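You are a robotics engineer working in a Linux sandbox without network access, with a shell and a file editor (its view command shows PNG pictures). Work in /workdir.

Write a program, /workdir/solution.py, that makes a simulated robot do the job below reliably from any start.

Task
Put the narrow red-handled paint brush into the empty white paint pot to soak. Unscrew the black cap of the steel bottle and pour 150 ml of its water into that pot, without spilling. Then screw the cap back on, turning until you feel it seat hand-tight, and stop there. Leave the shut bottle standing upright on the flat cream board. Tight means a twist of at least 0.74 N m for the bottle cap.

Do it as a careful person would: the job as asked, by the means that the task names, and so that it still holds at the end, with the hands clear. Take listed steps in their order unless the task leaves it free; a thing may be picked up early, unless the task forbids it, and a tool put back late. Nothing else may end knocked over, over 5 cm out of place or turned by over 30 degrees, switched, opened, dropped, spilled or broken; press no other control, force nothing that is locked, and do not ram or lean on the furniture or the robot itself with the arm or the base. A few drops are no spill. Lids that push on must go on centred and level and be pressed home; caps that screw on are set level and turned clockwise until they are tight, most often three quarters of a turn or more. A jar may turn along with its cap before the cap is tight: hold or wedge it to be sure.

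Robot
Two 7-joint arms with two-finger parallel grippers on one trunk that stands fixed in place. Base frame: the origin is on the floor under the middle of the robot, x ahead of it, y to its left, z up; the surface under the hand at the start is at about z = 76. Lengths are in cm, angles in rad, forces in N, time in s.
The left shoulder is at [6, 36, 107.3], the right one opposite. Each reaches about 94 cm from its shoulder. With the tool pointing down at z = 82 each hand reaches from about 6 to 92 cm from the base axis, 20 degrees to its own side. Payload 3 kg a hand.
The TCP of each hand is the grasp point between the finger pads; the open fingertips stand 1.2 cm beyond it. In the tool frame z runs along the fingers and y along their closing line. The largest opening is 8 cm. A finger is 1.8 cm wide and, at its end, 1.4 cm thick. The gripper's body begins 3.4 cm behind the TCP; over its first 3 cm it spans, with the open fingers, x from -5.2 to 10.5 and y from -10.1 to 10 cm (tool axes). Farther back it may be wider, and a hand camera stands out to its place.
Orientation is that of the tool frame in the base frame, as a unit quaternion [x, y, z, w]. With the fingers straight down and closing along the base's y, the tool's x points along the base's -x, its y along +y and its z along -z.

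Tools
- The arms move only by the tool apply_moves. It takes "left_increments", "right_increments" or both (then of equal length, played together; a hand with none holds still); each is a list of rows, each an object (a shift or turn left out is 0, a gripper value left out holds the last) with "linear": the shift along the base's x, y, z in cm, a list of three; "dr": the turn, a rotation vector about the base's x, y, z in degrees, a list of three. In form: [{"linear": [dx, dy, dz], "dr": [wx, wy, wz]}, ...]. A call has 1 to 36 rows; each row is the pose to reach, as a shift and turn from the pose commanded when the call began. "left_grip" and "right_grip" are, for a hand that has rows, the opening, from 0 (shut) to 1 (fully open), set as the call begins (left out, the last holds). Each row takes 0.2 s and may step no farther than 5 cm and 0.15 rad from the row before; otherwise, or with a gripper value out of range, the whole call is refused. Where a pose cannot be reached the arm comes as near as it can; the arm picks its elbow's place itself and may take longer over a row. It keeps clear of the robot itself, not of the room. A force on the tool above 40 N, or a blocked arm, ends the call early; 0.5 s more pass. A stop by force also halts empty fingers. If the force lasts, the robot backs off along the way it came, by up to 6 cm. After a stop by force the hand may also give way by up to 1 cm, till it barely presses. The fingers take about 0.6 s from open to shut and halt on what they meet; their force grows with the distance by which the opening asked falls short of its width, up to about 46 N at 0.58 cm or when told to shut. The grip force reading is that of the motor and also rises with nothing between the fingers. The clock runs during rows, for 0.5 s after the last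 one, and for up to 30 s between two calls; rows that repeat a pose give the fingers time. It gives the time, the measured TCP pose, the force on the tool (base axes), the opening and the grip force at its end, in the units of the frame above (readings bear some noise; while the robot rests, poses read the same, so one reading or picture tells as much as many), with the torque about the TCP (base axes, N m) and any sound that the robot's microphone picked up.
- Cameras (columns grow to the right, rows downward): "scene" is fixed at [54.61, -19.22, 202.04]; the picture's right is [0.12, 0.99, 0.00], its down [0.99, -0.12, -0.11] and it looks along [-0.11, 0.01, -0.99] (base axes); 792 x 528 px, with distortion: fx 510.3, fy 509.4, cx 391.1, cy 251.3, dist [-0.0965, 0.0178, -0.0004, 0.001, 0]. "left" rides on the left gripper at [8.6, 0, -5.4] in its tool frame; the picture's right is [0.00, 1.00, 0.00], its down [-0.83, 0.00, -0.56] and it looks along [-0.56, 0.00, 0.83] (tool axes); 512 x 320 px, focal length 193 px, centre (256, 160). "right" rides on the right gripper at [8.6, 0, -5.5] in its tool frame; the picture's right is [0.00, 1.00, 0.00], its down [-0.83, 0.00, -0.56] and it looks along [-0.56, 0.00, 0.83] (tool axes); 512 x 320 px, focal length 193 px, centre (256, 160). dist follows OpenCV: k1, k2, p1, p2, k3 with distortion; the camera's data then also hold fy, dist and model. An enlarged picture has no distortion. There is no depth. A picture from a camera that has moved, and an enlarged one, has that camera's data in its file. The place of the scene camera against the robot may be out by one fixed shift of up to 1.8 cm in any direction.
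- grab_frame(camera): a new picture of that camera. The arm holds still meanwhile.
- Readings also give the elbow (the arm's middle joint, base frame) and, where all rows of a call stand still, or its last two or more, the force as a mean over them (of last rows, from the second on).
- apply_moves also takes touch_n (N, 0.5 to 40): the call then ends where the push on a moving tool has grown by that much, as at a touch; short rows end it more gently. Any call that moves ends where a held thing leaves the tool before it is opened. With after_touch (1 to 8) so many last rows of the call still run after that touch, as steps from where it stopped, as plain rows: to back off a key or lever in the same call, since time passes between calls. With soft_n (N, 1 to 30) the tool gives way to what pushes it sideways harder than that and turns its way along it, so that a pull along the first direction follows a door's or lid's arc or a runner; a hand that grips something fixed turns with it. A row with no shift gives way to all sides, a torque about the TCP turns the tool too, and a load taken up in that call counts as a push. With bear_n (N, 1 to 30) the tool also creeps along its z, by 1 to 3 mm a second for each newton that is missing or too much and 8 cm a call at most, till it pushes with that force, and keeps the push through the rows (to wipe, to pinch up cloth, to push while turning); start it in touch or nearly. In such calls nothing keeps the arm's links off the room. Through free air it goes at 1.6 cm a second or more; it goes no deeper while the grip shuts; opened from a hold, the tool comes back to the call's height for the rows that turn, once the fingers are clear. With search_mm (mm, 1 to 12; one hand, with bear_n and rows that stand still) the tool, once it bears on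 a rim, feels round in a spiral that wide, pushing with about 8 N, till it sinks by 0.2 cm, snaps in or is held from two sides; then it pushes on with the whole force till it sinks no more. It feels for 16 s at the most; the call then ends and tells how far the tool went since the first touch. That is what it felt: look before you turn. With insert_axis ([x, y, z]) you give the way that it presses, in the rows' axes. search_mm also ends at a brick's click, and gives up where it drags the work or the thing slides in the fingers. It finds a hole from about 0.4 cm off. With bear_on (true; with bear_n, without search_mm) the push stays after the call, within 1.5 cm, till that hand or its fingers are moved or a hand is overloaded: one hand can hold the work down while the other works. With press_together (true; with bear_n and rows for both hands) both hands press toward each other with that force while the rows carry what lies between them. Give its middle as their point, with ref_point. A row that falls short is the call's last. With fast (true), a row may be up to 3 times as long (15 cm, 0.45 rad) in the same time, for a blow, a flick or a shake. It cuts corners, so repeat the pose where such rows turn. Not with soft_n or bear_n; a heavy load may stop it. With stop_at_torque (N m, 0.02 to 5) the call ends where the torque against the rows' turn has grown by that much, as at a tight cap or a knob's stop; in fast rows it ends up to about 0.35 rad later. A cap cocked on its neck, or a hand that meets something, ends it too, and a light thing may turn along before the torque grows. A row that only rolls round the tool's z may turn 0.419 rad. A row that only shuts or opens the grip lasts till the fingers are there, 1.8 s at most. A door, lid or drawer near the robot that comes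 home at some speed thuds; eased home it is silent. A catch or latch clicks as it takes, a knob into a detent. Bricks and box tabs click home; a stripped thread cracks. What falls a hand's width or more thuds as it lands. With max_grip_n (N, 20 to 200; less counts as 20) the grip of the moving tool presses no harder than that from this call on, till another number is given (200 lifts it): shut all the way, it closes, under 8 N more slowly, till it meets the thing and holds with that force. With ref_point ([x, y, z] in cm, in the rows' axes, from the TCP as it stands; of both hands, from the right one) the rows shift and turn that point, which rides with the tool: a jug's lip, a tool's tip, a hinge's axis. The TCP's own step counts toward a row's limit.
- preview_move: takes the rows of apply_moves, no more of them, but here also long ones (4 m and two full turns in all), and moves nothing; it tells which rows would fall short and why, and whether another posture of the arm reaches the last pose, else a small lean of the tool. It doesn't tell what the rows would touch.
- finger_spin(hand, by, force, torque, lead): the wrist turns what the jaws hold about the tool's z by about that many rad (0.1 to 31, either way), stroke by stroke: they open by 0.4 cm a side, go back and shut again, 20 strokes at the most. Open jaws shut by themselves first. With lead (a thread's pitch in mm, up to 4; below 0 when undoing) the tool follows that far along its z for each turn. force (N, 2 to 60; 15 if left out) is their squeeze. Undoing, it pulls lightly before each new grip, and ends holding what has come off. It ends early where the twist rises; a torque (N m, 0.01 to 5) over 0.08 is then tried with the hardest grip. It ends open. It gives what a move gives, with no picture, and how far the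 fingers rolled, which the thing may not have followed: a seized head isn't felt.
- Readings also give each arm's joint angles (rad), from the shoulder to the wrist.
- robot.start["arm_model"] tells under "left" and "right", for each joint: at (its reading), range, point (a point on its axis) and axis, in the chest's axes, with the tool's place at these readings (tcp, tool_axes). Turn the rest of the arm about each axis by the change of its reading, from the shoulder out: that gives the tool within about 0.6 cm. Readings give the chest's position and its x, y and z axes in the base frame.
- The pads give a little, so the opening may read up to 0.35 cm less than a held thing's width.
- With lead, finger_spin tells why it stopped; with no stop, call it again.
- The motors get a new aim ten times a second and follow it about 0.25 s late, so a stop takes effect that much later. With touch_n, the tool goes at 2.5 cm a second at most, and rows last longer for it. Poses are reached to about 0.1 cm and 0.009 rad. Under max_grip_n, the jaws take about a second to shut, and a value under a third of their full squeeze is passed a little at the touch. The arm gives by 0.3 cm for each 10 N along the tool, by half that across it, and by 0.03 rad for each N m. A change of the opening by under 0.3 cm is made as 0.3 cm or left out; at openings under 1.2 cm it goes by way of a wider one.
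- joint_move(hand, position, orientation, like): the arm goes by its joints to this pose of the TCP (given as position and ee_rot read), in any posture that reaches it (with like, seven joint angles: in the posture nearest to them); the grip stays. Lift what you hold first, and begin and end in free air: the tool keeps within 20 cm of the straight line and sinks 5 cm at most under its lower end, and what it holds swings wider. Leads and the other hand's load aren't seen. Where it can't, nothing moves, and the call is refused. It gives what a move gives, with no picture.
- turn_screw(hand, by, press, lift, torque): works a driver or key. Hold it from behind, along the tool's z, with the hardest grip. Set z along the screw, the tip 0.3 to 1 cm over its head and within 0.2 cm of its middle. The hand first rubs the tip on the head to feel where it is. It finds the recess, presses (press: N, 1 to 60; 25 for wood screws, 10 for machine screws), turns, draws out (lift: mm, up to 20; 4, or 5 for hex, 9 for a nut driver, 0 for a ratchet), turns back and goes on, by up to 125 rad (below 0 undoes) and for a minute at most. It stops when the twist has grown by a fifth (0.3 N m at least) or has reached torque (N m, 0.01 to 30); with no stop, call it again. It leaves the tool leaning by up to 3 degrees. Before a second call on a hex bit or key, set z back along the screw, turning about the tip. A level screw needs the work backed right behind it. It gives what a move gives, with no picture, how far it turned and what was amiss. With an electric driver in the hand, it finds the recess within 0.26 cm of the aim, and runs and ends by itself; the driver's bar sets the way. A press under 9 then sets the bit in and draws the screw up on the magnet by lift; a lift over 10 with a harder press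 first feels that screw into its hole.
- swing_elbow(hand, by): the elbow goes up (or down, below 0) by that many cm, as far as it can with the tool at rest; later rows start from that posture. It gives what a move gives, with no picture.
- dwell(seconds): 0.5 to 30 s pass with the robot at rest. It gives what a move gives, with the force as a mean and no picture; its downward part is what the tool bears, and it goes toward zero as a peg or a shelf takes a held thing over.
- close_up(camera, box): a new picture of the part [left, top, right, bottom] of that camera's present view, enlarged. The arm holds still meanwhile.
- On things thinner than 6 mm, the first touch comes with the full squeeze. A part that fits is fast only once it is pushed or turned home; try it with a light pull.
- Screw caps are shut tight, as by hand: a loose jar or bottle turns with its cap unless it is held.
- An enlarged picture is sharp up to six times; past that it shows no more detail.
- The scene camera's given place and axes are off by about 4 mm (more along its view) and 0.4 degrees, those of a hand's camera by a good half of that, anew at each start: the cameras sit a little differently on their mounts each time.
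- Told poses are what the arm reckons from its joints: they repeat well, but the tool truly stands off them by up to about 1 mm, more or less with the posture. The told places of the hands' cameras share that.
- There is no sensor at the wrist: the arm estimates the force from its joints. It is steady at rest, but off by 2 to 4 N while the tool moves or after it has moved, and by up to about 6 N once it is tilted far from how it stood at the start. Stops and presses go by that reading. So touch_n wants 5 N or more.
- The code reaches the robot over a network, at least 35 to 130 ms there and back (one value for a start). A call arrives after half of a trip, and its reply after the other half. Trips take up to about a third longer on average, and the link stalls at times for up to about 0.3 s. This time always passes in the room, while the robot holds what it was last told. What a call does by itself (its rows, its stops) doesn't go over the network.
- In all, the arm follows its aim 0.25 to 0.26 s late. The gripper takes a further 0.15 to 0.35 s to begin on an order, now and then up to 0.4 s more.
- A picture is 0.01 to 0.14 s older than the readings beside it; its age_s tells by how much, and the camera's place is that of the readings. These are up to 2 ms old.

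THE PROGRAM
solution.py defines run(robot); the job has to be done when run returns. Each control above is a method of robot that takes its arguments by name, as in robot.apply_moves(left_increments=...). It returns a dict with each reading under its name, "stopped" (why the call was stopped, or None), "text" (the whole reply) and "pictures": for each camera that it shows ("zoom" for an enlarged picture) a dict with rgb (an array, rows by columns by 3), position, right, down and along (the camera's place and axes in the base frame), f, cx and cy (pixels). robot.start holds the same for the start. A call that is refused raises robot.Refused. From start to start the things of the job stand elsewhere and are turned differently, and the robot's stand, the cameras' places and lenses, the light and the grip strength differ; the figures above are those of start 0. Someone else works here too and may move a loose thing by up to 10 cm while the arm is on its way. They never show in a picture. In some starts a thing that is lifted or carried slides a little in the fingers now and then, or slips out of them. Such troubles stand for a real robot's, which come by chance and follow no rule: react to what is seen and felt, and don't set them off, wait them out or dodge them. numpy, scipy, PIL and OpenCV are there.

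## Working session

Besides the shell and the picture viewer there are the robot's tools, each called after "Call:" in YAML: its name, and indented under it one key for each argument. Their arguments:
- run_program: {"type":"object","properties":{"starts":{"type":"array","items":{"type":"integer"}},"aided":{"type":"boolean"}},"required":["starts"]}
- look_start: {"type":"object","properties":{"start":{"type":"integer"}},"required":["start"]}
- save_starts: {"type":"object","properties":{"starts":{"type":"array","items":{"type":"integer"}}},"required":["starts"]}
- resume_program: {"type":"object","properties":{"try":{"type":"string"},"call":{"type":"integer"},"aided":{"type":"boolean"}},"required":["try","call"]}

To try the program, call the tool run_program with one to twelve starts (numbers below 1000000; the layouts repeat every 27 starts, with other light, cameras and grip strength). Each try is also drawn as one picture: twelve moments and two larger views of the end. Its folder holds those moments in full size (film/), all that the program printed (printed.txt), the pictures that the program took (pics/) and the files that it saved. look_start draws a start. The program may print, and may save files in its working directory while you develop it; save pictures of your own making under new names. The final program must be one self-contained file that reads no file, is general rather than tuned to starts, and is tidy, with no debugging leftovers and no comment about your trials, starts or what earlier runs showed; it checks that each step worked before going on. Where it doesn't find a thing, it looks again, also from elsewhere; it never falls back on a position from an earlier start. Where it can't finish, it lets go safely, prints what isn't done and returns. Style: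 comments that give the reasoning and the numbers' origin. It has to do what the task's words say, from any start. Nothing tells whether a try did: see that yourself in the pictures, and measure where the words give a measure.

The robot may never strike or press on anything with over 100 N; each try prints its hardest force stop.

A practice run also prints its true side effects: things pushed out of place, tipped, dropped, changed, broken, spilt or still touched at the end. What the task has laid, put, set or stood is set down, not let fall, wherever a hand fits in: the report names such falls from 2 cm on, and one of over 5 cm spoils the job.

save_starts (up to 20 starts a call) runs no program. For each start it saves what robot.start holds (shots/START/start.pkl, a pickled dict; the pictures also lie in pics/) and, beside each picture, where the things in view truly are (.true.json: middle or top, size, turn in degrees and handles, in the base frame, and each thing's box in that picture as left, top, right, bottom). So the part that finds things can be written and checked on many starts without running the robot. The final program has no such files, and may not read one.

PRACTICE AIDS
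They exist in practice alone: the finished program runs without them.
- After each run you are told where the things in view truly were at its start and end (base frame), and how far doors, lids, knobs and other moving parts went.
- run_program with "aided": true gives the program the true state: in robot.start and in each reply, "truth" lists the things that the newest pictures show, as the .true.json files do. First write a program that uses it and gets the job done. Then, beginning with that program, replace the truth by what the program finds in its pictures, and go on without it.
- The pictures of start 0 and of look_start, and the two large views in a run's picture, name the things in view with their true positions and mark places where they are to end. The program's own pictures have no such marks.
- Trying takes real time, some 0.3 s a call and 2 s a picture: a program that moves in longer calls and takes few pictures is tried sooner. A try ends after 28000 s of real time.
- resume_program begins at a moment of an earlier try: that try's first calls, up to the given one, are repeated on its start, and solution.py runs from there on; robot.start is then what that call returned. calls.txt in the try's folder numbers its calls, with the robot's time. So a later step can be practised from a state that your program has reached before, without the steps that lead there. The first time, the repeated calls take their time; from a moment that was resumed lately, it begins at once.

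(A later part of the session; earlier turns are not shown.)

```bash
cd /workdir && cat src/10_base.py src/20_arm.py src/30_view.py
```

```text
"""Put the red brush into the pot, pour 150 ml from the bottle, shut it and stand it on the board.

One hand holds the bottle from the side and pours by rolling its wrist. The other works the cap
from above and, during the pour, reads the water level in the pot with its camera. Every thing
is found in pictures and looked at again just before it is touched; every motion is first played
through on a model of the arms and the table. Lengths are in cm, angles in rad, forces in N.
"""
import cv2
import numpy as np
from scipy import ndimage, optimize
from scipy.spatial.transform import Rotation

UP = np.array([0.0, 0.0, 1.0])
FLAT = np.array([1.0, 1.0, 0.0])
TABLE = 76.0

# Shapes of the things, measured in rectified close-ups. Heights count from a thing's foot.
BOARD_HALF = np.array([10.0, 14.0])
BOARD_TOP = 1.2
POT_HEIGHT, POT_RIM, POT_FOOT = 12.0, 6.72, 5.65     # outer radii at the rim and at the foot
POT_FLOOR, POT_FLOOR_RADIUS = 0.5, 5.4
BOTTLE_RADIUS, SHOULDER = 3.28, 17.5
NECK_RADIUS, NECK_FOOT, MOUTH, BORE = 2.08, 19.5, 23.8, 1.85
CAP_RADIUS, CAP_FOOT, CAP_BAND, CAP_TOP = 2.55, 22.2, 24.3, 26.8
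LUG_REACH = 3.8                                      # a thin loop stands out of the cap's band
# Along the brush, from its middle toward the bristles.
BRUSH_HALF, FERRULE, BRISTLES = 10.85, 1.8, 5.2
BRUSH_LEVEL = 0.75                                   # height of its axis as it lies
HANDLE_WIDTH = ([-10.85, -9.0, -7.0, -2.0, 0.0, 1.8], [0.55, 0.9, 1.0, 0.78, 1.1, 1.25])  # halves
CLUTTER = 13.5                                       # the tallest other things: paint tins, 13.1

# The planner's grid over the table.
CELL = 1.5
GRID = [np.arange(4, 128, CELL), np.arange(-96, 96, CELL), TABLE + np.arange(0, 60, CELL)]

# A hand's camera in the tool frame: its place and, as columns, its right, down and along.
CAMERA_PLACE = np.array([8.6, 0.0, -5.4])
CAMERA_AXES = np.array([[0.0, -0.827, -0.562], [1.0, 0.0, 0.0], [0.0, -0.562, 0.827]])


class GiveUp(Exception):
    """A step cannot be done."""


# ---------------------------------------------------------------------------------- geometry

def norm(v):
    return np.linalg.norm(v, axis=-1)


def unit(v):
    v = np.asarray(v, float)
    return v / np.maximum(norm(v), 1e-9)[..., None]


def heading(angle):
    angle = np.asarray(angle, float)
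    return np.stack([np.cos(angle), np.sin(angle), 0 * angle], -1)


def bearing(v):
    return np.arctan2(v[..., 1], v[..., 0])


def wrap(angle):
    return (angle + np.pi) % (2 * np.pi) - np.pi


def turn(axis, angle):
    return Rotation.from_rotvec(np.asarray(axis, float) * angle).as_matrix()


def turn_between(start, end):
    """The rotation vector, in the base frame, that takes one orientation to another."""
    return Rotation.from_matrix(end @ np.swapaxes(start, -1, -2)).as_rotvec()


def frame(z, x):
    """The orientation with this z axis and with its x axis as near to the given one as can be."""
    z = unit(z)
    x = unit(x - z * (z @ x))
    return np.column_stack([x, np.cross(z, x), z])


def sideways(angle):
    """Tool level and pointing along a bearing, camera on top."""
    return frame(heading(angle), UP)


def downward(angle):
    """Tool straight down, its camera looking along a bearing."""
    return frame(-UP, -heading(angle))


def on_table(xy, height=0.0):
    return np.array([xy[0], xy[1], TABLE + height])


def circle(count):
    return heading(np.arange(count) * 2 * np.pi / count)


def mesh(*axes):
    return np.stack(np.meshgrid(*axes, indexing="ij"), -1).reshape(-1, len(axes))


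def segment_distance(points, a, b):
    along = np.clip((points - a) @ (b - a) / ((b - a) @ (b - a)), 0, 1)
    return norm(points - a - along[..., None] * (b - a))


def cylinder_distance(points, centre, radius, top):
    """Signed distance from an upright cylinder that stands on the table."""
    out, above = norm((points - centre)[..., :2]) - radius, points[..., 2] - top
    inside = np.minimum(np.maximum(out, above), 0)
    return np.hypot(np.maximum(out, 0), np.maximum(above, 0)) + inside


def between(poses, step, swing):
    """Poses filled in along straight legs, at most step and swing apart; the first is left out."""
    filled = []
    for (p0, r0), (p1, r1) in zip(poses, poses[1:]):
        spin = turn_between(r0, r1)
        count = int(np.ceil(max(norm(p1 - p0) / step, norm(spin) / swing, 1e-6)))
        filled += [(p0 + (p1 - p0) * t, turn(spin, t) @ r0) for t in np.arange(1, count + 1) / count]
    return filled


def camera_pose(eye, target, roll):
    """The tool pose that puts a hand's camera at eye, aimed at target, with the bottom of its
    picture toward the bearing roll."""
    along = unit(target - eye)
    right = unit(np.cross(heading(roll) - 0.3 * UP, along))
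    tool = np.column_stack([right, np.cross(along, right), along]) @ CAMERA_AXES.T
    tool = Rotation.from_matrix(tool).as_matrix()
    return eye - tool @ CAMERA_PLACE, tool


# -------------------------------------------------------------------------------- kinematics

def box_shell(low, high, spacing=2.6):
    axes = [np.linspace(a, b, int(np.ceil((b - a) / spacing)) + 1) for a, b in zip(low, high)]
    points = mesh(*axes)
    return points[(np.isclose(points, low) | np.isclose(points, high)).any(1)]


# The gripper's body and its camera as points in the tool frame, from the robot's description.
GRIPPER = np.vstack([box_shell([-5.2, -10.2, -10.4], [3.4, 10.2, -3.4], 3.5),
                     box_shell([5.5, -2.0, -9.5], [10.6, 2.0, -3.4], 4.0)])


class Arm:
    """Kinematics and bulk of one arm, for many postures at once."""

    def __init__(self, start, name):
        model = start["arm_model"][name]
        chest, axes = np.array(start["chest position"]), np.array(start["chest axes"])
        self.side = 1 if name == "left" else -1
        self.home = np.array(model["at"])
        self.low, self.high = np.array(model["range"]).T
        self.pivots = chest + np.array(model["point"]) @ axes
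        self.axes = unit(np.array(model["axis"]) @ axes)
        self.tcp = chest + np.array(model["tcp"]) @ axes
        self.tool = Rotation.from_matrix((np.array(model["tool_axes"]) @ axes).T).as_matrix()
        self.skews = np.array([np.cross(np.eye(3), axis) for axis in self.axes])
        self.shoulder = self.pivots[0]
        self.links, self.centres, self.radii = map(np.array, zip(*self._balls()))

    def _balls(self):
        """(link, centre, radius) of balls that cover the links as the pictures show them."""
        shoulder, _, upper, elbow, wrist = self.pivots[:5]
        forearm = self.axes[4] * np.sign(self.axes[4] @ (elbow - wrist))
        inward = -self.side * self.axes[5]          # the forearm's thin half runs on this side
        balls = [(1, shoulder + t * (upper - shoulder), 7.0) for t in (0.0, 0.35, 0.7)]
        balls += [(2, elbow + s * self.axes[3], 6.8) for s in (-5, 5)]
        balls += [(4, wrist + s * forearm, 6.0) for s in (22, 29, 36)]
        balls += [(4, wrist + s * forearm + 7.5 * inward, 5.0) for s in (0, 6, 12, 18)]
        balls += [(5, wrist, 5.5)]
        balls += [(6, self.tcp + self.tool @ [0, 0, z], 4.8) for z in (-13, -17, -21, -25)]
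        balls += [(6, self.tcp + self.tool @ [4.2, y, -13], 3.3) for y in (-4.2, 4.2)]
        return balls

    def _chain(self, joints):
        angles = (joints - self.home)[:, :, None, None]
        steps = (np.eye(3) + np.sin(angles) * self.skews
                 + (1 - np.cos(angles)) * (self.skews @ self.skews))
        shifts = self.pivots - np.einsum("nkij,kj->nki", steps, self.pivots)
        for k in range(1, 7):
            shifts[:, k] = shifts[:, k - 1] + np.einsum("nij,nj->ni", steps[:, k - 1], shifts[:, k])
            steps[:, k] = steps[:, k - 1] @ steps[:, k]
        return steps, shifts

    def poses(self, joints):
        turns, shifts = self._chain(joints)
        return turns[:, 6] @ self.tcp + shifts[:, 6], turns[:, 6] @ self.tool

    def balls(self, joints):
        turns, shifts = self._chain(joints)
        return np.einsum("nkij,kj->nki", turns[:, self.links], self.centres) + shifts[:, self.links]

    def solve(self, places, tools, joints, rounds):
        """Least joint motion toward the poses, which is how the arm picks its elbow's place too.
        Gives the joints and what is left of the error, with 30 cm weighing as much as 1 rad."""
        for left in range(rounds, -1, -1):
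            turns, shifts = self._chain(joints)
            place = turns[:, 6] @ self.tcp + shifts[:, 6]
            error = np.hstack([(places - place) / 30, turn_between(turns[:, 6] @ self.tool, tools)])
            if not left:
                return joints, norm(error)
            pivots = np.einsum("nkij,kj->nki", turns, self.pivots) + shifts
            axes = np.einsum("nkij,kj->nki", turns, self.axes)
            rates = np.concatenate([np.cross(axes, place[:, None] - pivots) / 30, axes], 2)
            damped = np.swapaxes(rates, 1, 2) @ rates + 1e-3 * np.eye(6)
            step = (rates @ np.linalg.solve(damped, error[..., None]))[..., 0]
            step *= np.minimum(1, 0.45 / (np.abs(step).max(1, keepdims=True) + 1e-9))
            joints = np.clip(joints + step, self.low, self.high)

    def slack(self, joints):
        """How far the nearest joint is from its stop. The elbow is straight at 0.47 rad, where
        the arm can neither reach on nor feel forces, so that counts as a stop too."""
        stops = np.minimum(joints - self.low, self.high - joints).min(-1)
        return np.minimum(stops, (joints[..., 3] - 0.47) / 2)


# ---------------------------------------------------------------------------------- pictures

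def ramp(values, low, high):
    return np.clip((values - low) / (high - low), 0, 1)


def average(values, axis=None, least=0.0):
    """Mean of what is not nan, as if filled up with zeros to that share of all the values."""
    count = np.maximum(np.isfinite(values).sum(axis), least * np.size(values, axis))
    return np.nansum(values, axis) / np.maximum(count, 1e-9)


class View:
    """A picture together with the camera that took it."""

    def __init__(self, picture):
        self.rgb = np.asarray(picture["rgb"], np.float32)
        self.eye = np.array(picture["position"], float)
        self.axes = unit([picture["right"], picture["down"], picture["along"]])
        self.focal = np.array([picture["f"], picture.get("fy", picture["f"])], float)
        self.centre = np.array([picture["cx"], picture["cy"]], float) - 0.5
        self.lens = picture.get("dist")
        self.size = np.array(self.rgb.shape[1::-1])
        self.hidden = np.zeros(self.rgb.shape[:2], np.uint8)     # pixels that show the robot
        self.doubt = 0.0                                         # how far the camera may be out

    def tones(self, blur):
        """Lightness, greenness and warmth as log ratios, so that a cast or a shadow only adds."""
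        red, green, blue = np.moveaxis(np.log(cv2.GaussianBlur(self.rgb, (0, 0), blur) + 4), 2, 0)
        tones = np.dstack([(red + green + blue) / 3, green - (red + blue) / 2, red - blue])
        tones[self.hidden > 0] = np.nan
        return tones

    def cloth_tone(self):
        """The purple cloth is the least green of what covers much of the table, or None."""
        tones = self.sample(self.tones(1.0), mesh(np.arange(45, 95), np.arange(-40, 40), [TABLE]))
        tones = tones[np.isfinite(tones[:, 0])]
        if len(tones) < 300:
            return None
        return np.median(tones[tones[:, 1] < np.percentile(tones[:, 1], 45)], 0)

    def classify(self, cloth):
        """Grade each pixel against the cloth. Whatever is grey, white or cream is 0.08 to 0.13
        greener than it, in light and in shadow; the red handle is 0.5 to 1 warmer."""
        self.light, self.green, self.warm = cv2.split(self.tones(1.0) - cloth.astype(np.float32))
        neutral = ramp(self.green, 0.02, 0.08)
        self.red = ramp(self.warm, 0.25, 0.5) * ramp(-self.green, -0.02, 0.06)
        self.solid = np.maximum.reduce([neutral, self.red, ramp(-self.warm, 0.3, 0.4)])
        self.pale = neutral * ramp(self.warm, -0.15, -0.05) * ramp(-self.warm, -0.55, -0.4)
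        self.dark = ramp(-self.light, 0.3, 0.8)
        return self

    def project(self, points):
        """Column and row of each point; far outside the picture for those behind the camera."""
        local = (np.asarray(points, float) - self.eye) @ self.axes.T
        x, y = np.moveaxis(local[..., :2] / np.maximum(local[..., 2:], 1e-3), -1, 0)
        if self.lens is not None:
            k1, k2, p1, p2, k3 = self.lens
            r2 = np.minimum(x * x + y * y, 1.5)
            gain = 1 + r2 * (k1 + r2 * (k2 + r2 * k3))
            x, y = (x * gain + 2 * p1 * x * y + p2 * (r2 + 2 * x * x),
                    y * gain + 2 * p2 * x * y + p1 * (r2 + 2 * y * y))
        pixels = np.stack([x, y], -1) * self.focal + self.centre
        return np.where(local[..., 2:] > 0.5, np.clip(pixels, -9e3, 9e3), -9e3)

    def read(self, image, pixels):
        """An image's values between its pixels; nan outside of it."""
        flat = pixels.reshape(-1, 2).astype(np.float32)
        padded = np.resize(flat, (len(flat) // 1024 + 1, 1024, 2))       # remap wants a block
        values = cv2.remap(image, padded, None, cv2.INTER_LINEAR,
                           borderMode=cv2.BORDER_CONSTANT, borderValue=(np.nan,) * 4)
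        values = values.reshape(-1, *image.shape[2:])[:len(flat)]
        return values.reshape(pixels.shape[:-1] + image.shape[2:])

    def sample(self, image, points):
        return self.read(image, self.project(points))

    def scale(self, point):
        """Pixels to the cm at a point."""
        return self.focal[0] / max((point - self.eye) @ self.axes[2], 1.0)

    def hide(self, points):
        """Leave out the pixels of a convex body that is given by points on it."""
        pixels = self.project(points)
        pixels = pixels[pixels[:, 0] > -9e3]
        if len(pixels) >= 3:
            cv2.fillConvexPoly(self.hidden, cv2.convexHull(np.round(pixels).astype(np.int32)), 1)

    def hide_balls(self, centres, radii):
        rays = unit(centres - self.eye)
        across = unit(np.cross(rays, self.axes[1]))
        for centre, radius, a, b in zip(centres, radii, across, np.cross(rays, across)):
            self.hide(centre + radius * circle(12)[:, :2] @ [a, b])

    def outline(self, body, count=90):
        """Points all round the silhouette of a convex body, and the way outward at each."""
        rays = (body - self.eye) @ self.axes.T
        flat = rays[:, :2] / np.maximum(rays[:, 2:], 0.5)
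        ring = cv2.convexHull((flat * 1000).astype(np.float32), returnPoints=False)[:, 0]
        ring = np.append(ring, ring[0])
        lengths = np.cumsum([0, *norm(np.diff(unit(rays[ring]), axis=0))])
        at = (np.arange(count) + 0.5) / count * lengths[-1]
        points = np.column_stack([np.interp(at, lengths, c) for c in body[ring].T])
        edges = np.diff(body[ring], axis=0)[np.searchsorted(lengths, at) - 1]
        outward = unit(np.cross(edges, points - self.eye))
        return points, outward * np.sign(((points - body.mean(0)) * outward).sum(1))[:, None]


# The white side of an open finger, which faces the hand's camera from the plane x = 0.9 of the
# tool frame: straight pieces of its outline as (y, z) to (y, z), with the white on their left.
FINGER_OUTLINE = np.array([[[4.90, 0.79], [4.85, -0.77]], [[5.50, 1.01], [5.00, 1.06]],
                           [[5.43, -0.77], [5.42, 0.78]], [[4.93, -0.81], [6.02, -2.42]],
                           [[6.80, -2.43], [5.75, -0.77]]])


def camera_error(view, place, tool):
    """How far a hand's camera truly is from its told place, in the tool frame.

    The mount differs by some mm from day to day. The open fingers are always in the picture and
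    always at the same place, so the shift that lays their outline onto it is that error."""
    along = np.linspace(0.12, 0.88, 9)[:, None, None]
    starts, ends = FINGER_OUTLINE[:, 0], FINGER_OUTLINE[:, 1]
    middle = starts + along * (ends - starts)
    inward = 0.07 * unit(ends - starts)[:, ::-1] * [-1, 1]

    def both_fingers(points):
        points = np.insert(points.reshape(-1, 2), 0, 0.9, axis=1)
        return place + np.vstack([points, points * [1, -1, 1]]) @ tool.T

    inner, outer = both_fingers(middle + inward), both_fingers(middle - inward)
    grey = np.log(cv2.GaussianBlur(view.rgb.mean(2), (0, 0), 0.8) + 10)

    def contrast(errors):
        moved = (errors @ tool.T)[:, None]
        step = view.sample(grey, inner - moved) - view.sample(grey, outer - moved)
        return np.nan_to_num(np.tanh(step)).mean(1)

    best = np.zeros(3)
    for span, count in ((0.9, 19), (0.1, 11)):
        errors = best + mesh(*[np.linspace(-span, span, count)] * 3)
        scores = contrast(errors)
        best = errors[scores.argmax()]
    return best, scores.max()
```

```bash
cd /workdir && cat src/40_find.py
```

```text
# ---------------------------------------------------------------------------- finding things
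# A thing is found in two stages. A few probes, tried all over the table, name likely places.
# At each of these its silhouette is then fitted to the pictures: the score is the step in a
# colour class across that outline, 1 for a perfect fit.

def lathe(profile, sides=36):
    """Points on a body of revolution that is given as (radius, height) pairs."""
    return np.vstack([radius * circle(sides) + height * UP for radius, height in profile])


POT = lathe([(POT_FOOT, 0), (POT_RIM, POT_HEIGHT)])
BOTTLE = lathe([(BOTTLE_RADIUS, 0.2), (BOTTLE_RADIUS, SHOULDER), (NECK_RADIUS, NECK_FOOT)])
BOARD = mesh(*[[-half, half] for half in BOARD_HALF], [0, BOARD_TOP])


def laid(points, poses):
    """A thing's own points for each of its poses (x, y, bearing) on the table."""
    poses = np.asarray(poses, float)[..., None, :]
    return (poses * FLAT + points[:, :1] * heading(poses[..., 2])
            + points[:, 1:2] * heading(poses[..., 2] + np.pi / 2) + (TABLE + points[:, 2:]) * UP)


def probe(view, channel, points, poses):
    return average(view.sample(channel, laid(np.array(points, float), poses)), -1, least=0.5)


def peaks(poses, scores, count, apart=4.0):
    found, scores = [], scores.copy()
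    for _ in range(min(count, len(scores))):
        found.append(poses[scores.argmax()])
        scores[norm((poses - found[-1])[:, :2]) < apart] = -9
    return found


def climb(score, start, spans, rounds=4):
    """Grid search that narrows round its best. The score is also told the grid's step."""
    best, spans = np.array(start, float), np.array(spans, float)
    for _ in range(rounds):
        trials = best + mesh(*[np.linspace(-span, span, 7 if span else 1) for span in spans])
        values = score(trials, spans[0] / 3)
        best, spans = trials[values.argmax()], spans / 2.5
    return best, values.max()


def step_across(view, channel, points, outward, gap):
    """By how much a channel drops across an outline; nan where that is out of sight."""
    gap = max(gap, 3.0 / view.scale(points.reshape(-1, 3).mean(0)))       # 3 px of blur
    return sum(view.sample(channel, points - reach * outward)
               - view.sample(channel, points + reach * outward) for reach in (gap, gap / 2)) / 2


def fit_body(view, channel, body, pose, span, swing=0.0, hidden=None):
    """Pose (x, y, bearing) and score of a convex thing near a pose, from one picture."""
    for spans in ([span, span, swing], [span / 8, span / 8, swing / 8]):
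        points, outward = view.outline(laid(body, pose))
        if hidden is not None:
            keep = ~hidden(points)
            points, outward = points[keep], outward[keep]
        if len(points) < 10:
            return pose, 0.0
        own = (points - on_table(pose)) @ turn(UP, pose[2])

        def score(poses, gap):
            return average(step_across(view, channel, laid(own, poses), outward, gap), -1, least=0.6)

        pose, value = climb(score, pose, spans, 3)
    return pose, value


def fit_pot(view, pose, span):
    return fit_body(view, view.pale, POT, pose, span)


def fit_bottle(view, pose, span):
    """The neck rises out of the body, so the body's outline is left out there."""
    def behind_neck(points):
        rays = unit(points - view.eye)[:, None]
        neck = on_table(pose) + np.linspace(NECK_FOOT, CAP_BAND, 5)[:, None] * UP - view.eye
        return norm(np.cross(rays, neck)).min(1) < CAP_RADIUS + 0.4

    return fit_body(view, view.solid, BOTTLE, pose, span, hidden=behind_neck)


def fit_board(view, pose, span):
    return fit_body(view, view.pale, BOARD, pose, span, swing=0.2)


def brush_outline():
    """Points and outward ways on the red handle's outline, then on that of the grey head."""
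    along = np.linspace(-9.5, 1.2, 10)
    sides = [([s, side * np.interp(s, *HANDLE_WIDTH), BRUSH_LEVEL], [0, side, 0])
             for s in along for side in (-1, 1)]
    ends = [([-BRUSH_HALF, t / 3, BRUSH_LEVEL], [-1, 0, 0]) for t in (-0.6, 0, 0.6)]
    ends += [([FERRULE, t, 1.3], [1, 0, 0]) for t in (-0.6, -0.2, 0.2, 0.6)]
    head = [([s, side * 1.28, BRUSH_LEVEL], [0, side, 0]) for s in (3, 5, 7, 9) for side in (-1, 1)]
    return [np.swapaxes(part, 0, 1) for part in (np.array(sides + ends), np.array(head))]


def fit_brush(view, pose, span):
    def score(poses, gap):
        steps = [step_across(view, channel, laid(points, poses), outward @ turn(UP, -pose[2]), gap)
                 for channel, (points, outward) in zip((view.red, view.solid), brush_outline())]
        return average(np.concatenate(steps, -1), -1, least=0.8)

    return climb(score, pose, [span, span, 0.08 * span], 5)


def facing(view, places):
    """Poses at these places whose own x points away from the camera."""
    return places * FLAT + bearing(places - view.eye)[:, None] * UP


def guess_pot(views, places):
    """Cast onto the table, foot and rim are circles; the outline runs on whichever reaches farther."""
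    ways, scores = circle(10), 0
    for view in views:
        spread = (view.eye[2] - TABLE) / (view.eye[2] - TABLE - POT_HEIGHT)
        lean = ((spread - 1) * (places - view.eye) * FLAT)[:, None]
        rim = (lean * ways).sum(2, keepdims=True) + spread * POT_RIM > POT_FOOT
        outline = places[:, None] + np.where(rim, lean + spread * POT_RIM * ways, POT_FOOT * ways)
        scores += average(view.sample(view.pale, outline - 1.5 * ways)
                          - view.sample(view.pale, outline + 1.5 * ways), 1, least=0.5)
    return peaks(places * FLAT, scores, 5)


def guess_bottle(views, places):
    inside = [[0, 0, z] for z in (1, 5, 9, 13, 17)]
    outside = [[0, y, z] for y in (-5.2, 5.2) for z in (5, 11, 17)]
    scores = sum(probe(view, view.solid, inside, places * FLAT)
                 - probe(view, view.solid, outside, facing(view, places))
                 + 0.5 * probe(view, view.dark, [[0, 0, CAP_BAND]], places * FLAT) for view in views)
    return peaks(places * FLAT, scores, 6)


def guess_board(views, places):
    inside = mesh([-8, 0, 8], [-12, -4, 4, 12], [BOARD_TOP])
    outside = np.vstack([mesh([-12.5, 12.5], [-10, 0, 10], [0.5]), mesh([-6, 6], [-16.5, 16.5], [0.5])])
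    places = places[::3]
    places = places[sum(np.nan_to_num(view.sample(view.pale, places)) for view in views) > 0.5]
    poses = (places[:, None] * FLAT + np.outer(np.arange(12) * np.pi / 12, UP)).reshape(-1, 3)
    scores = sum(probe(view, view.pale, inside, poses) - probe(view, view.pale, outside, poses)
                 for view in views)
    return peaks(poses, scores, 4, apart=10)


def guess_brush(views, places):
    """Red for 12 cm and no wider than 2.5 cm, which tells it from a pencil or a printed logo."""
    handle = mesh(np.linspace(-9, 1, 6), [-0.4, 0.4], [BRUSH_LEVEL])
    beside = np.vstack([mesh([-8, -4, 0], [-2.3, 2.3], [BRUSH_LEVEL]), mesh([-13, 4], [0], [1])])
    head = mesh([3.5, 6.5, 9], [0], [1])
    places = (places[:, None] + mesh([0, 0.5], [0, 0.5], [BRUSH_LEVEL])).reshape(-1, 3)
    places = places[sum(np.nan_to_num(view.sample(view.red, places)) for view in views) > 0.6]
    angles = np.arange(48) * np.pi / 24
    poses = (places[:, None] * FLAT + 4.5 * heading(angles) + angles[:, None] * UP).reshape(-1, 3)
    scores = sum(probe(view, view.red, handle, poses) - probe(view, view.red, beside, poses)
                 + 0.4 * probe(view, view.solid - view.red, head, poses) for view in views)
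    return peaks(poses, scores, 5, apart=2.5)


FINDERS = {"pot": (guess_pot, fit_pot), "bottle": (guess_bottle, fit_bottle),
           "board": (guess_board, fit_board), "brush": (guess_brush, fit_brush)}


def find(thing, views, near=None):
    """The best pose (x, y, bearing) of a thing and its score, anywhere or near where it was."""
    guess, fit = FINDERS[thing]
    places = mesh(np.arange(14, 115.0), np.arange(-90, 76.0), [TABLE])
    if near is not None:
        places = places[norm((places - near)[:, :2]) < 21]
    best = None, 0.0
    for pose in guess(views, places):
        poses, scores = map(np.array, zip(*[fit(view, pose, 1.2 + view.doubt) for view in views]))
        errors = [view.doubt + 0.006 * norm(view.eye - on_table(pose)) for view in views]
        weights = np.maximum(scores, 1e-3) ** 4 / np.square(errors)
        # A picture may well have the thing hidden, so the poorest ones count for little.
        score = 0.7 * scores.max() + 0.3 * np.sort(scores)[-2:].min()
        if score > best[1]:
            best = weights @ poses / weights.sum(), score
    return best


def find_leaning_brush(views, pot):
    """Tip and end of the brush as it stands on the pot's floor and leans on its rim, and how
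    red its handle then is. Put in upside down, it would show no red above the rim."""
    def ends(trials):
        side, askew, out = trials.T              # it only rests with its tip on the far side
        tip = pot - out[:, None] * heading(side + askew) + (POT_FLOOR + 0.4) * UP
        rest = pot + (POT_RIM - 0.8) * heading(side) + (POT_HEIGHT + 0.4) * UP
        return tip, tip + 2 * BRUSH_HALF * unit(rest - tip)

    def score(trials, _):
        tip, end = ends(trials)
        points = end[:, None] + np.linspace(0.6, 9, 8)[:, None] * unit(tip - end)[:, None]
        values = []
        for view in views:
            beside = 1.7 * unit(np.cross(end - tip, end - view.eye))[:, None]
            around = [points + beside, points - beside, (end + unit(end - tip))[:, None]]
            values.append(average(view.sample(view.red, points), 1, least=0.5)
                          - average(view.sample(view.red, np.hstack(around)), 1))
        return 0.8 * np.sort(values, 0)[-2:].mean(0) + 0.2 * np.min(values, 0)

    trials = mesh(np.arange(0, 2 * np.pi, 0.04), np.linspace(-0.9, 0.9, 7), [1.5, 3.0, 4.5])
    scores = score(trials, 0) - 0.05 * np.abs(trials[:, 1])
    return np.array(ends(trials))[:, scores.argmax()], scores.max()


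CAP = lathe([(CAP_RADIUS, CAP_FOOT), (CAP_RADIUS, CAP_BAND), (0.85, CAP_TOP)])


def fit_cap(view, foot, span):
    """The place of the cap's axis, its score and the bearing of its lug (None if not seen), for
    a cap that sits as on a bottle with this foot. The lug shows as a thin dark bar."""
    darkness = ramp(-view.light, -0.2, 1.0)
    pose, score = fit_body(view, darkness, CAP + (foot[2] - TABLE) * UP, foot * FLAT, span)
    foot = pose * FLAT + foot * UP
    angles = np.arange(72) * np.pi / 36
    ways, across = heading(angles)[:, None], heading(angles + np.pi / 2)[:, None]
    bar = foot + ways * np.linspace(CAP_RADIUS + 0.5, LUG_REACH - 0.15, 5)[:, None] + (CAP_FOOT + 1) * UP
    beside = np.minimum(*[average(view.sample(view.light, bar + side * across), 1) for side in (-1, 1)])
    contrast = beside - average(view.sample(view.light, bar), 1)
    return foot, score, angles[contrast.argmax()] if contrast.max() > 0.15 else None


def table_edges(views):
    """The least and the greatest x at which most of what can be seen is cloth."""
    xs = np.arange(10, 128.0)
    points = mesh(xs, np.arange(-40, 40.0), [TABLE])
    solid = np.fmin.reduce([view.sample(np.maximum(view.solid, view.dark), points) for view in views])
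    cloth = average(1 - solid.reshape(len(xs), -1), 1, least=0.15)
    return xs[np.argmax(cloth > 0.65)], xs[-1 - np.argmax(cloth[::-1] > 0.3)]


def clutter_heights(views, flat):
    """How high anything can be on each cell of the planner's grid. A point is empty if some
    camera sees cloth behind it, or one of the flat outlines given."""
    levels = GRID[2][GRID[2] <= TABLE + CLUTTER]
    points = mesh(GRID[0], GRID[1], levels + 0.3)
    votes = np.zeros(len(points), int)
    for view in views:
        # Paint spots on the cloth are dropped, gaps in the tin's dark print are closed.
        solid = (np.nan_to_num(np.fmax(view.solid, view.dark), nan=1) > 0.5).astype(np.uint8)
        solid = cv2.morphologyEx(solid, cv2.MORPH_CLOSE, np.ones((3, 3)))
        for body in flat:
            cv2.fillConvexPoly(solid, cv2.convexHull(np.round(view.project(body)).astype(np.int32)), 0)
        solid = cv2.morphologyEx(solid | view.hidden, cv2.MORPH_OPEN, np.ones((5, 5)))
        votes += view.sample(solid.astype(np.float32), points) < 0.5
    votes = votes.reshape(len(GRID[0]), len(GRID[1]), -1)
    heights = ((votes == 0) * (levels - TABLE + CELL)).max(2).clip(0, CLUTTER)
    return np.where(votes[..., 0] >= 2, 0, heights)          # nothing floats above bare cloth
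```

```bash
cd /workdir && cat src/50_hand.py src/60_plan.py
```

```text
# ------------------------------------------------------------------------------------- hands

NOTHING = np.zeros((0, 3))
# Corners of a shut finger on the tool's +y side, with a little to spare.
FINGER = np.array([[x, y, z] for x in (-1.0, 1.05)
                   for y, z in ((-0.15, 1.25), (1.55, 1.25), (-0.15, -0.9), (1.4, -3.6), (3.6, -3.6))])


class Hand:
    """Commands and readings of one arm."""

    def __init__(self, robot, name, readings):
        self.robot, self.name, self.readings = robot, name, readings
        self.arm = Arm(robot.start, name)
        self.other = None
        self.load = NOTHING                # points of what it holds, in the tool frame
        self.mount = np.zeros(3)           # error of its camera's told place, in the tool frame
        self.cloth = None                  # the cloth's tone in its camera
        self.aim = self.pose               # rows count from the pose last commanded

    def reading(self, key):
        return np.array(self.readings[f"{self.name}_{key}"], float)

    @property
    def pose(self):
        return self.reading("position"), Rotation.from_quat(self.reading("ee_rot")).as_matrix()

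    @property
    def joints(self):
        return self.reading("joint angles")

    @property
    def width(self):
        return float(self.reading("grip_width"))

    def call(self, control, **arguments):
        reply = getattr(self.robot, control)(**arguments)
        self.readings.update({key: value for key, value in reply.items() if key != "pictures"})
        return reply

    def rows(self, poses, **options):
        """Play poses as rows, 0.2 s each. Tells whether they ran to their end."""
        for first in range(0, len(poses), 36):
            chunk = poses[first:first + 36]
            place, tool = self.aim
            rows = [{"linear": (p - place).tolist(), "dr": np.degrees(turn_between(tool, r)).tolist()}
                    for p, r in chunk]
            reply = self.call("apply_moves", **{f"{self.name}_increments": rows}, **options)
            place, tool = self.aim = chunk[-1]
            # Under the loads of this job the arm gives by less than 1 cm and 0.08 rad.
            astray = norm(self.pose[0] - place) > 1.0 or norm(turn_between(self.pose[1], tool)) > 0.08
            if reply["stopped"] or astray or "bear_n" in options or "out of reach" in reply["text"]:
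                self.aim = self.pose
            if reply["stopped"] or astray:
                return False
        return True

    def glide(self, *poses, step=3.0, swing=0.12, **options):
        """Go through poses on straight legs, by step and swing to the row."""
        return self.rows(between([self.aim, *poses], step, swing), **options)

    def shift(self, offset, **options):
        return self.glide((self.aim[0] + offset, self.aim[1]), **options)

    def feel(self, offset, force=6.0):
        """Creep until something is touched; tells whether it was. Stops come 0.25 s late, which
        at 0.15 cm to the row adds some 10 N."""
        return not self.shift(offset, step=0.15, touch_n=force)

    def grip(self, opening):
        """Set the opening in cm; asked for 0, the fingers squeeze what they meet at full force."""
        self.rows([self.aim] * 3, **{f"{self.name}_grip": opening / 8.0})
        return self.width

    def release(self, opening=8.0):
        self.load = NOTHING
        if abs(self.width - opening) > 0.2:
            self.grip(opening)

    def wait(self, seconds):
        self.call("dwell", seconds=float(seconds))

    def swing_to(self, joints):
        """Go straight through joint space, in pieces so short that the robot takes no other way."""
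        start = self.joints
        count = int(np.ceil((np.abs(joints - start).max() - 0.02) / 0.9))
        if not count:
            return True
        postures = start + np.outer(np.arange(1, count + 1) / count, joints - start)
        for posture, place, tool in zip(postures, *self.arm.poses(postures)):
            try:
                reply = self.call("joint_move", hand=self.name, position=place.tolist(),
                                  orientation=Rotation.from_matrix(tool).as_quat().tolist(),
                                  like=posture.tolist())
            except self.robot.Refused:
                return False
            self.aim = self.pose
            if reply["stopped"] or np.abs(self.joints - posture).max() > 0.3:
                return False
        return True

    def view(self, picture, bare=False):
        """A picture of its camera, rid of the mount's error and, unless bare, of the robot."""
        view, (place, tool) = View(picture), self.pose
        view.eye += tool @ self.mount
        if not bare:
            for side in (-1, 1):
                view.hide(place + (FINGER + [0, self.width / 2, 0]) * [1, side, 1] @ tool.T)
            view.hide(place + box_shell([-3, -10, -3.7], [1.8, 10, -3.6], 20) @ tool.T)
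            view.hide(place + self.load @ tool.T)
            view.hide_balls(*self.other.bulk())
        return view if self.cloth is None else view.classify(self.cloth)

    def picture(self):
        return self.call("grab_frame", camera=self.name)["pictures"][self.name]

    def look(self, bare=False):
        return self.view(self.picture(), bare)

    def zoom(self, point, radius):
        """An enlarged picture that just holds a ball round a point; six times at the most."""
        place, tool = self.pose
        across, down, depth = (tool.T @ (point - place) - CAMERA_PLACE - self.mount) @ CAMERA_AXES
        depth = max(depth, 1.0)
        middle = np.array([256, 160]) + 193 * np.array([across, down]) / depth
        stretch = np.hypot(1, down / depth)              # things look larger off the middle
        half = 5 * np.clip(np.ceil(193 * radius * stretch / depth / 5), 6, 32) * np.array([1.6, 1])
        middle = np.round(np.clip(middle, half, [512, 320] - half))
        box = np.round(np.concatenate([middle - half, middle + half])).astype(int).tolist()
        return self.view(self.call("close_up", camera=self.name, box=box)["pictures"]["zoom"], bare=True)

    def hull(self, opening=None, load=None):
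        """Points on the gripper, its fingers and its load, in the tool frame."""
        half = (self.width if opening is None else opening) / 2
        fingers = [[x, s * (half + out), z] for x in (-0.9, 0.9) for s in (-1, 1)
                   for out, z in ((1.4, 0.2), (2.2, -1.8))]
        return np.vstack([GRIPPER, fingers, self.load if load is None else load])

    def bulk(self, joints=None, load=None):
        """Balls, as centres and radii, that cover the arm with its gripper and load."""
        joints = np.atleast_2d(self.joints if joints is None else joints)
        local = np.vstack([[[0, y, -7, 4.6] for y in (-7, -2.4, 2.4, 7)], [8.2, 0, -6.4, 3.2],
                           [[0, y, -1.2, 2.0] for y in (-4.6, 4.6)],
                           np.insert(self.load if load is None else load, 3, 0.5, axis=1)])
        places, tools = self.arm.poses(joints)
        centres = np.concatenate([self.arm.balls(joints),
                                  places[:, None] + local[:, :3] @ np.swapaxes(tools, 1, 2)], 1)
        return centres.reshape(-1, 3), np.tile(np.append(self.arm.radii, local[:, 3]), len(joints))


# ---------------------------------------------------------------------------------- planning

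class World:
    """What is known of the table: the job's things as simple solids, the rest as a height map."""

    def __init__(self, shoulders):
        self.columns = [(shoulder, 9, shoulder[2]) for shoulder in shoulders]       # the arms' feet
        self.columns += [(np.array([-12.0, 0, 0]), 8, 250)]                         # the mast
        self.poses = {}                    # (x, y, bearing) of the things that stand on the table
        self.handle = None                 # tip and end of the brush in the pot, from the pot's foot
        self.set_heights(np.full((len(GRID[0]), len(GRID[1])), CAP_TOP))

    def foot(self, thing):
        return on_table(self.poses[thing])

    def set_heights(self, heights):
        solid = GRID[2] - TABLE <= heights[..., None]
        self.room = (ndimage.distance_transform_edt(~solid) * CELL).astype(np.float32)

    def distance(self, points, skip=()):
        """From each point to the nearest thing that is not named in skip."""
        cells = (points - [axis[0] for axis in GRID]) / CELL
        room = ndimage.map_coordinates(self.room, np.moveaxis(cells, -1, 0), order=1, mode="nearest")
        for column, radius, top in self.columns:
            room = np.minimum(room, cylinder_distance(points, column, radius, top))
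        for thing, radius, height in (("pot", POT_RIM, POT_HEIGHT), ("bottle", 3.5, CAP_TOP)):
            if thing in self.poses and thing not in skip:
                room = np.minimum(room, cylinder_distance(points, self.foot(thing), radius, TABLE + height))
        if self.handle is not None:
            room = np.minimum(room, segment_distance(points - self.foot("pot"), *self.handle) - 1.3)
        return room

    def free_spots(self, radius, skip):
        """Places with so much bare cloth all round them. They lie no nearer to the table's front
        than the pot, the board or the bottle does, as the cloth hangs over that edge."""
        nearest = min(self.poses[thing][0] for thing in ("pot", "board", "bottle"))
        spots = mesh(np.arange(nearest, 90, 4), np.arange(-40, 41, 4), [TABLE])
        over = spots[:, None] + np.vstack([circle(8) * radius / 2, circle(16) * radius]) + 3 * UP
        on_board = np.abs((spots - self.foot("board")) @ turn(UP, self.poses["board"][2]))[:, :2]
        return spots[(self.distance(over, skip).min(1) > 2.5) & (on_board > BOARD_HALF + radius).any(1)]


class Planner:
    """Plays motions of one hand through on the models, many alternatives at a time.

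    A path is a list of poses joined by straight legs. Each gets a penalty: infinite where it is
    out of reach or hits something, else growing as joint stops and obstacles come near."""

    def __init__(self, hand, world, skip=(), hull=None, other=None, margin=1.0):
        self.hand, self.arm, self.world, self.skip, self.margin = hand, hand.arm, world, skip, margin
        self.hull = hand.hull() if hull is None else hull
        self.other = hand.other.bulk() if other is None else other

    def clearance(self, joints):
        arm = self.arm
        places, tools = arm.poses(joints)
        points = np.concatenate([places[:, None] + self.hull @ np.swapaxes(tools, 1, 2),
                                 arm.balls(joints)], 1)
        radii = np.append(np.zeros(len(self.hull)), arm.radii + 0.5)
        fore = np.append(np.ones(len(self.hull), bool), arm.links >= 5)
        free = np.append(np.ones(len(self.hull), bool), arm.links > 1)
        room = self.world.distance(points[:, free], self.skip) - radii[free]
        own = points[:, len(self.hull):][:, arm.links == 1]
        body = norm(points[:, fore, None] - own[:, None]).min(2) - 7.5 - radii[fore]
        room = np.minimum(room.min(1), body.min(1))
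        centres, sizes = self.other
        if len(sizes):
            squares = ((points ** 2).sum(2)[..., None] + (centres ** 2).sum(1) - 2 * points @ centres.T)
            gaps = np.sqrt(np.maximum(squares, 0)) - sizes - radii[:, None]
            # The robot's own guard wants more room between the arms' links than this job has
            # between the two grippers.
            gaps[:, len(self.hull):] -= 2.0
            room = np.minimum(room, gaps.min((1, 2)))
        return room

    def follow(self, starts, paths):
        """Joints at the end of each path, and its penalty, when begun from the joints given."""
        joints = np.array(np.broadcast_to(starts, (len(paths), 7)))
        places = np.array([[p for p, _ in path] for path in paths])
        tools = np.array([[r for _, r in path] for path in paths])
        slack, room = np.full(len(paths), 9.0), np.full(len(paths), 99.0)
        place, tool = self.arm.poses(joints)
        for leg in range(places.shape[1]):
            live = np.flatnonzero((slack > 0.05) & (room > self.margin))
            if not len(live):
                break
            shift, spin = places[:, leg] - place, np.zeros((len(paths), 3))
            spin[live] = turn_between(tool[live], tools[live, leg])
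            count = int(np.ceil(max(norm(shift[live]).max() / 4, norm(spin).max() / 0.22, 1e-6)))
            for t in np.arange(1, count + 1) / count:
                turned = Rotation.from_rotvec(t * spin[live]).as_matrix() @ tool[live]
                joints[live], error = self.arm.solve((place + t * shift)[live], turned, joints[live], 3)
                near = np.where(error < 0.01, self.arm.slack(joints[live]), 0)
                slack[live] = np.minimum(slack[live], near)
                room[live] = np.minimum(room[live], self.clearance(joints[live]))
                live = live[(slack[live] > 0.05) & (room[live] > self.margin)]
                if not len(live):
                    break
            place, tool = places[:, leg], tools[:, leg]
        penalty = 4 * np.maximum(0.35 - slack, 0) + 0.4 * np.maximum(self.margin + 2.5 - room, 0)
        return joints, np.where((slack > 0.05) & (room > self.margin), penalty, np.inf)

    def enter(self, paths, costs=0.0, seeds=16, most=40):
        """Ways to go along the paths from any posture, the best first, as tuples of
        (cost, index of the path, joints at its start, joints at its end)."""
        arm, random = self.arm, np.random.default_rng(0)
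        index = np.repeat(np.arange(len(paths)), seeds)
        places = np.array([path[0][0] for path in paths])[index]
        tools = np.array([path[0][1] for path in paths])[index]
        # Guesses with the elbow up and the arm turned toward the place, and the present posture.
        joints = random.uniform([-0.5, -0.3, -0.7, 1.4, -2.2, 0.4, -3.2],
                                [0.5, 0.8, 0.7, 2.5, 2.2, 1.9, 1.7], (len(index), 7))
        joints[:, 0] -= arm.side * bearing(places - arm.shoulder) + 0.8 * joints[:, 2]
        joints[::seeds] = self.hand.joints
        near = norm(places - arm.shoulder) < 96
        if not near.any():
            return []
        joints, error = arm.solve(places[near], tools[near], joints[near], 18)
        good = (error < 0.01) & (arm.slack(joints) > 0.05)
        index, joints = index[near][good], joints[good]
        _, distinct = np.unique(np.column_stack([index, np.round(joints / 0.5)]), axis=0,
                                return_index=True)
        index, joints = index[distinct], joints[distinct]
        if not len(index):
            return []
        ends, penalty = self.follow(joints, [paths[i] for i in index])
        # Twisted upper arms sweep wide, and long ways through joint space take time.
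        penalty += (np.broadcast_to(costs, len(paths))[index] + 0.25 * joints[:, 2] ** 2
                    + 0.06 * norm(joints - self.hand.joints))
        order = [k for k in np.argsort(penalty)[:most] if np.isfinite(penalty[k])]
        return [(penalty[k], index[k], joints[k], ends[k]) for k in order]

    def route(self, goal, attempt):
        """Postures that lead to the goal on free straight legs through joint space, or None."""
        start, random = self.hand.joints, np.random.default_rng(attempt)
        ends = self.clearance(np.array([start, goal]))
        t = np.linspace(0, 1, 17)[1:-1]
        # Near its ends a way need not be freer than the ends themselves are.
        need = np.minimum(4.0, np.minimum(ends[0] - 0.3 + 8 * t, ends[1] - 0.3 + 8 * (1 - t)))

        def free(corners):
            lengths = np.cumsum([0, *norm(np.diff(corners, axis=0))])
            dense = np.linspace(0, 1, int(lengths[-1] / 0.1) + 3)[1:-1]
            way = np.array([np.interp(dense * lengths[-1], lengths, c) for c in corners.T]).T
            return (self.clearance(way) > np.interp(dense, t, need)).all()

        if not attempt and free(np.array([start, goal])):
            return [goal]
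        lift = np.array([0, -0.45, 0, -0.2, 0, 0.5, 0])          # raises the hand
        for spread in np.linspace(0.1, 1.0, 250):
            vias = start + np.outer([0.15, 0.85], goal - start) + random.uniform(0, 2 * spread) * lift
            vias += spread * (random.normal(0, 0.5, 7) + random.normal(0, 0.2, (2, 7)))
            vias = np.clip(vias, self.arm.low + 0.1, self.arm.high - 0.1)
            if free(np.vstack([start, vias, goal])):
                return [*vias, goal]
        return None

    def travel(self, goal):
        """Really go to a posture. Tells whether the arm got there."""
        for attempt in range(4):
            route = self.route(goal, attempt)
            if route is not None and all(self.hand.swing_to(posture) for posture in route):
                return True
        return False
```

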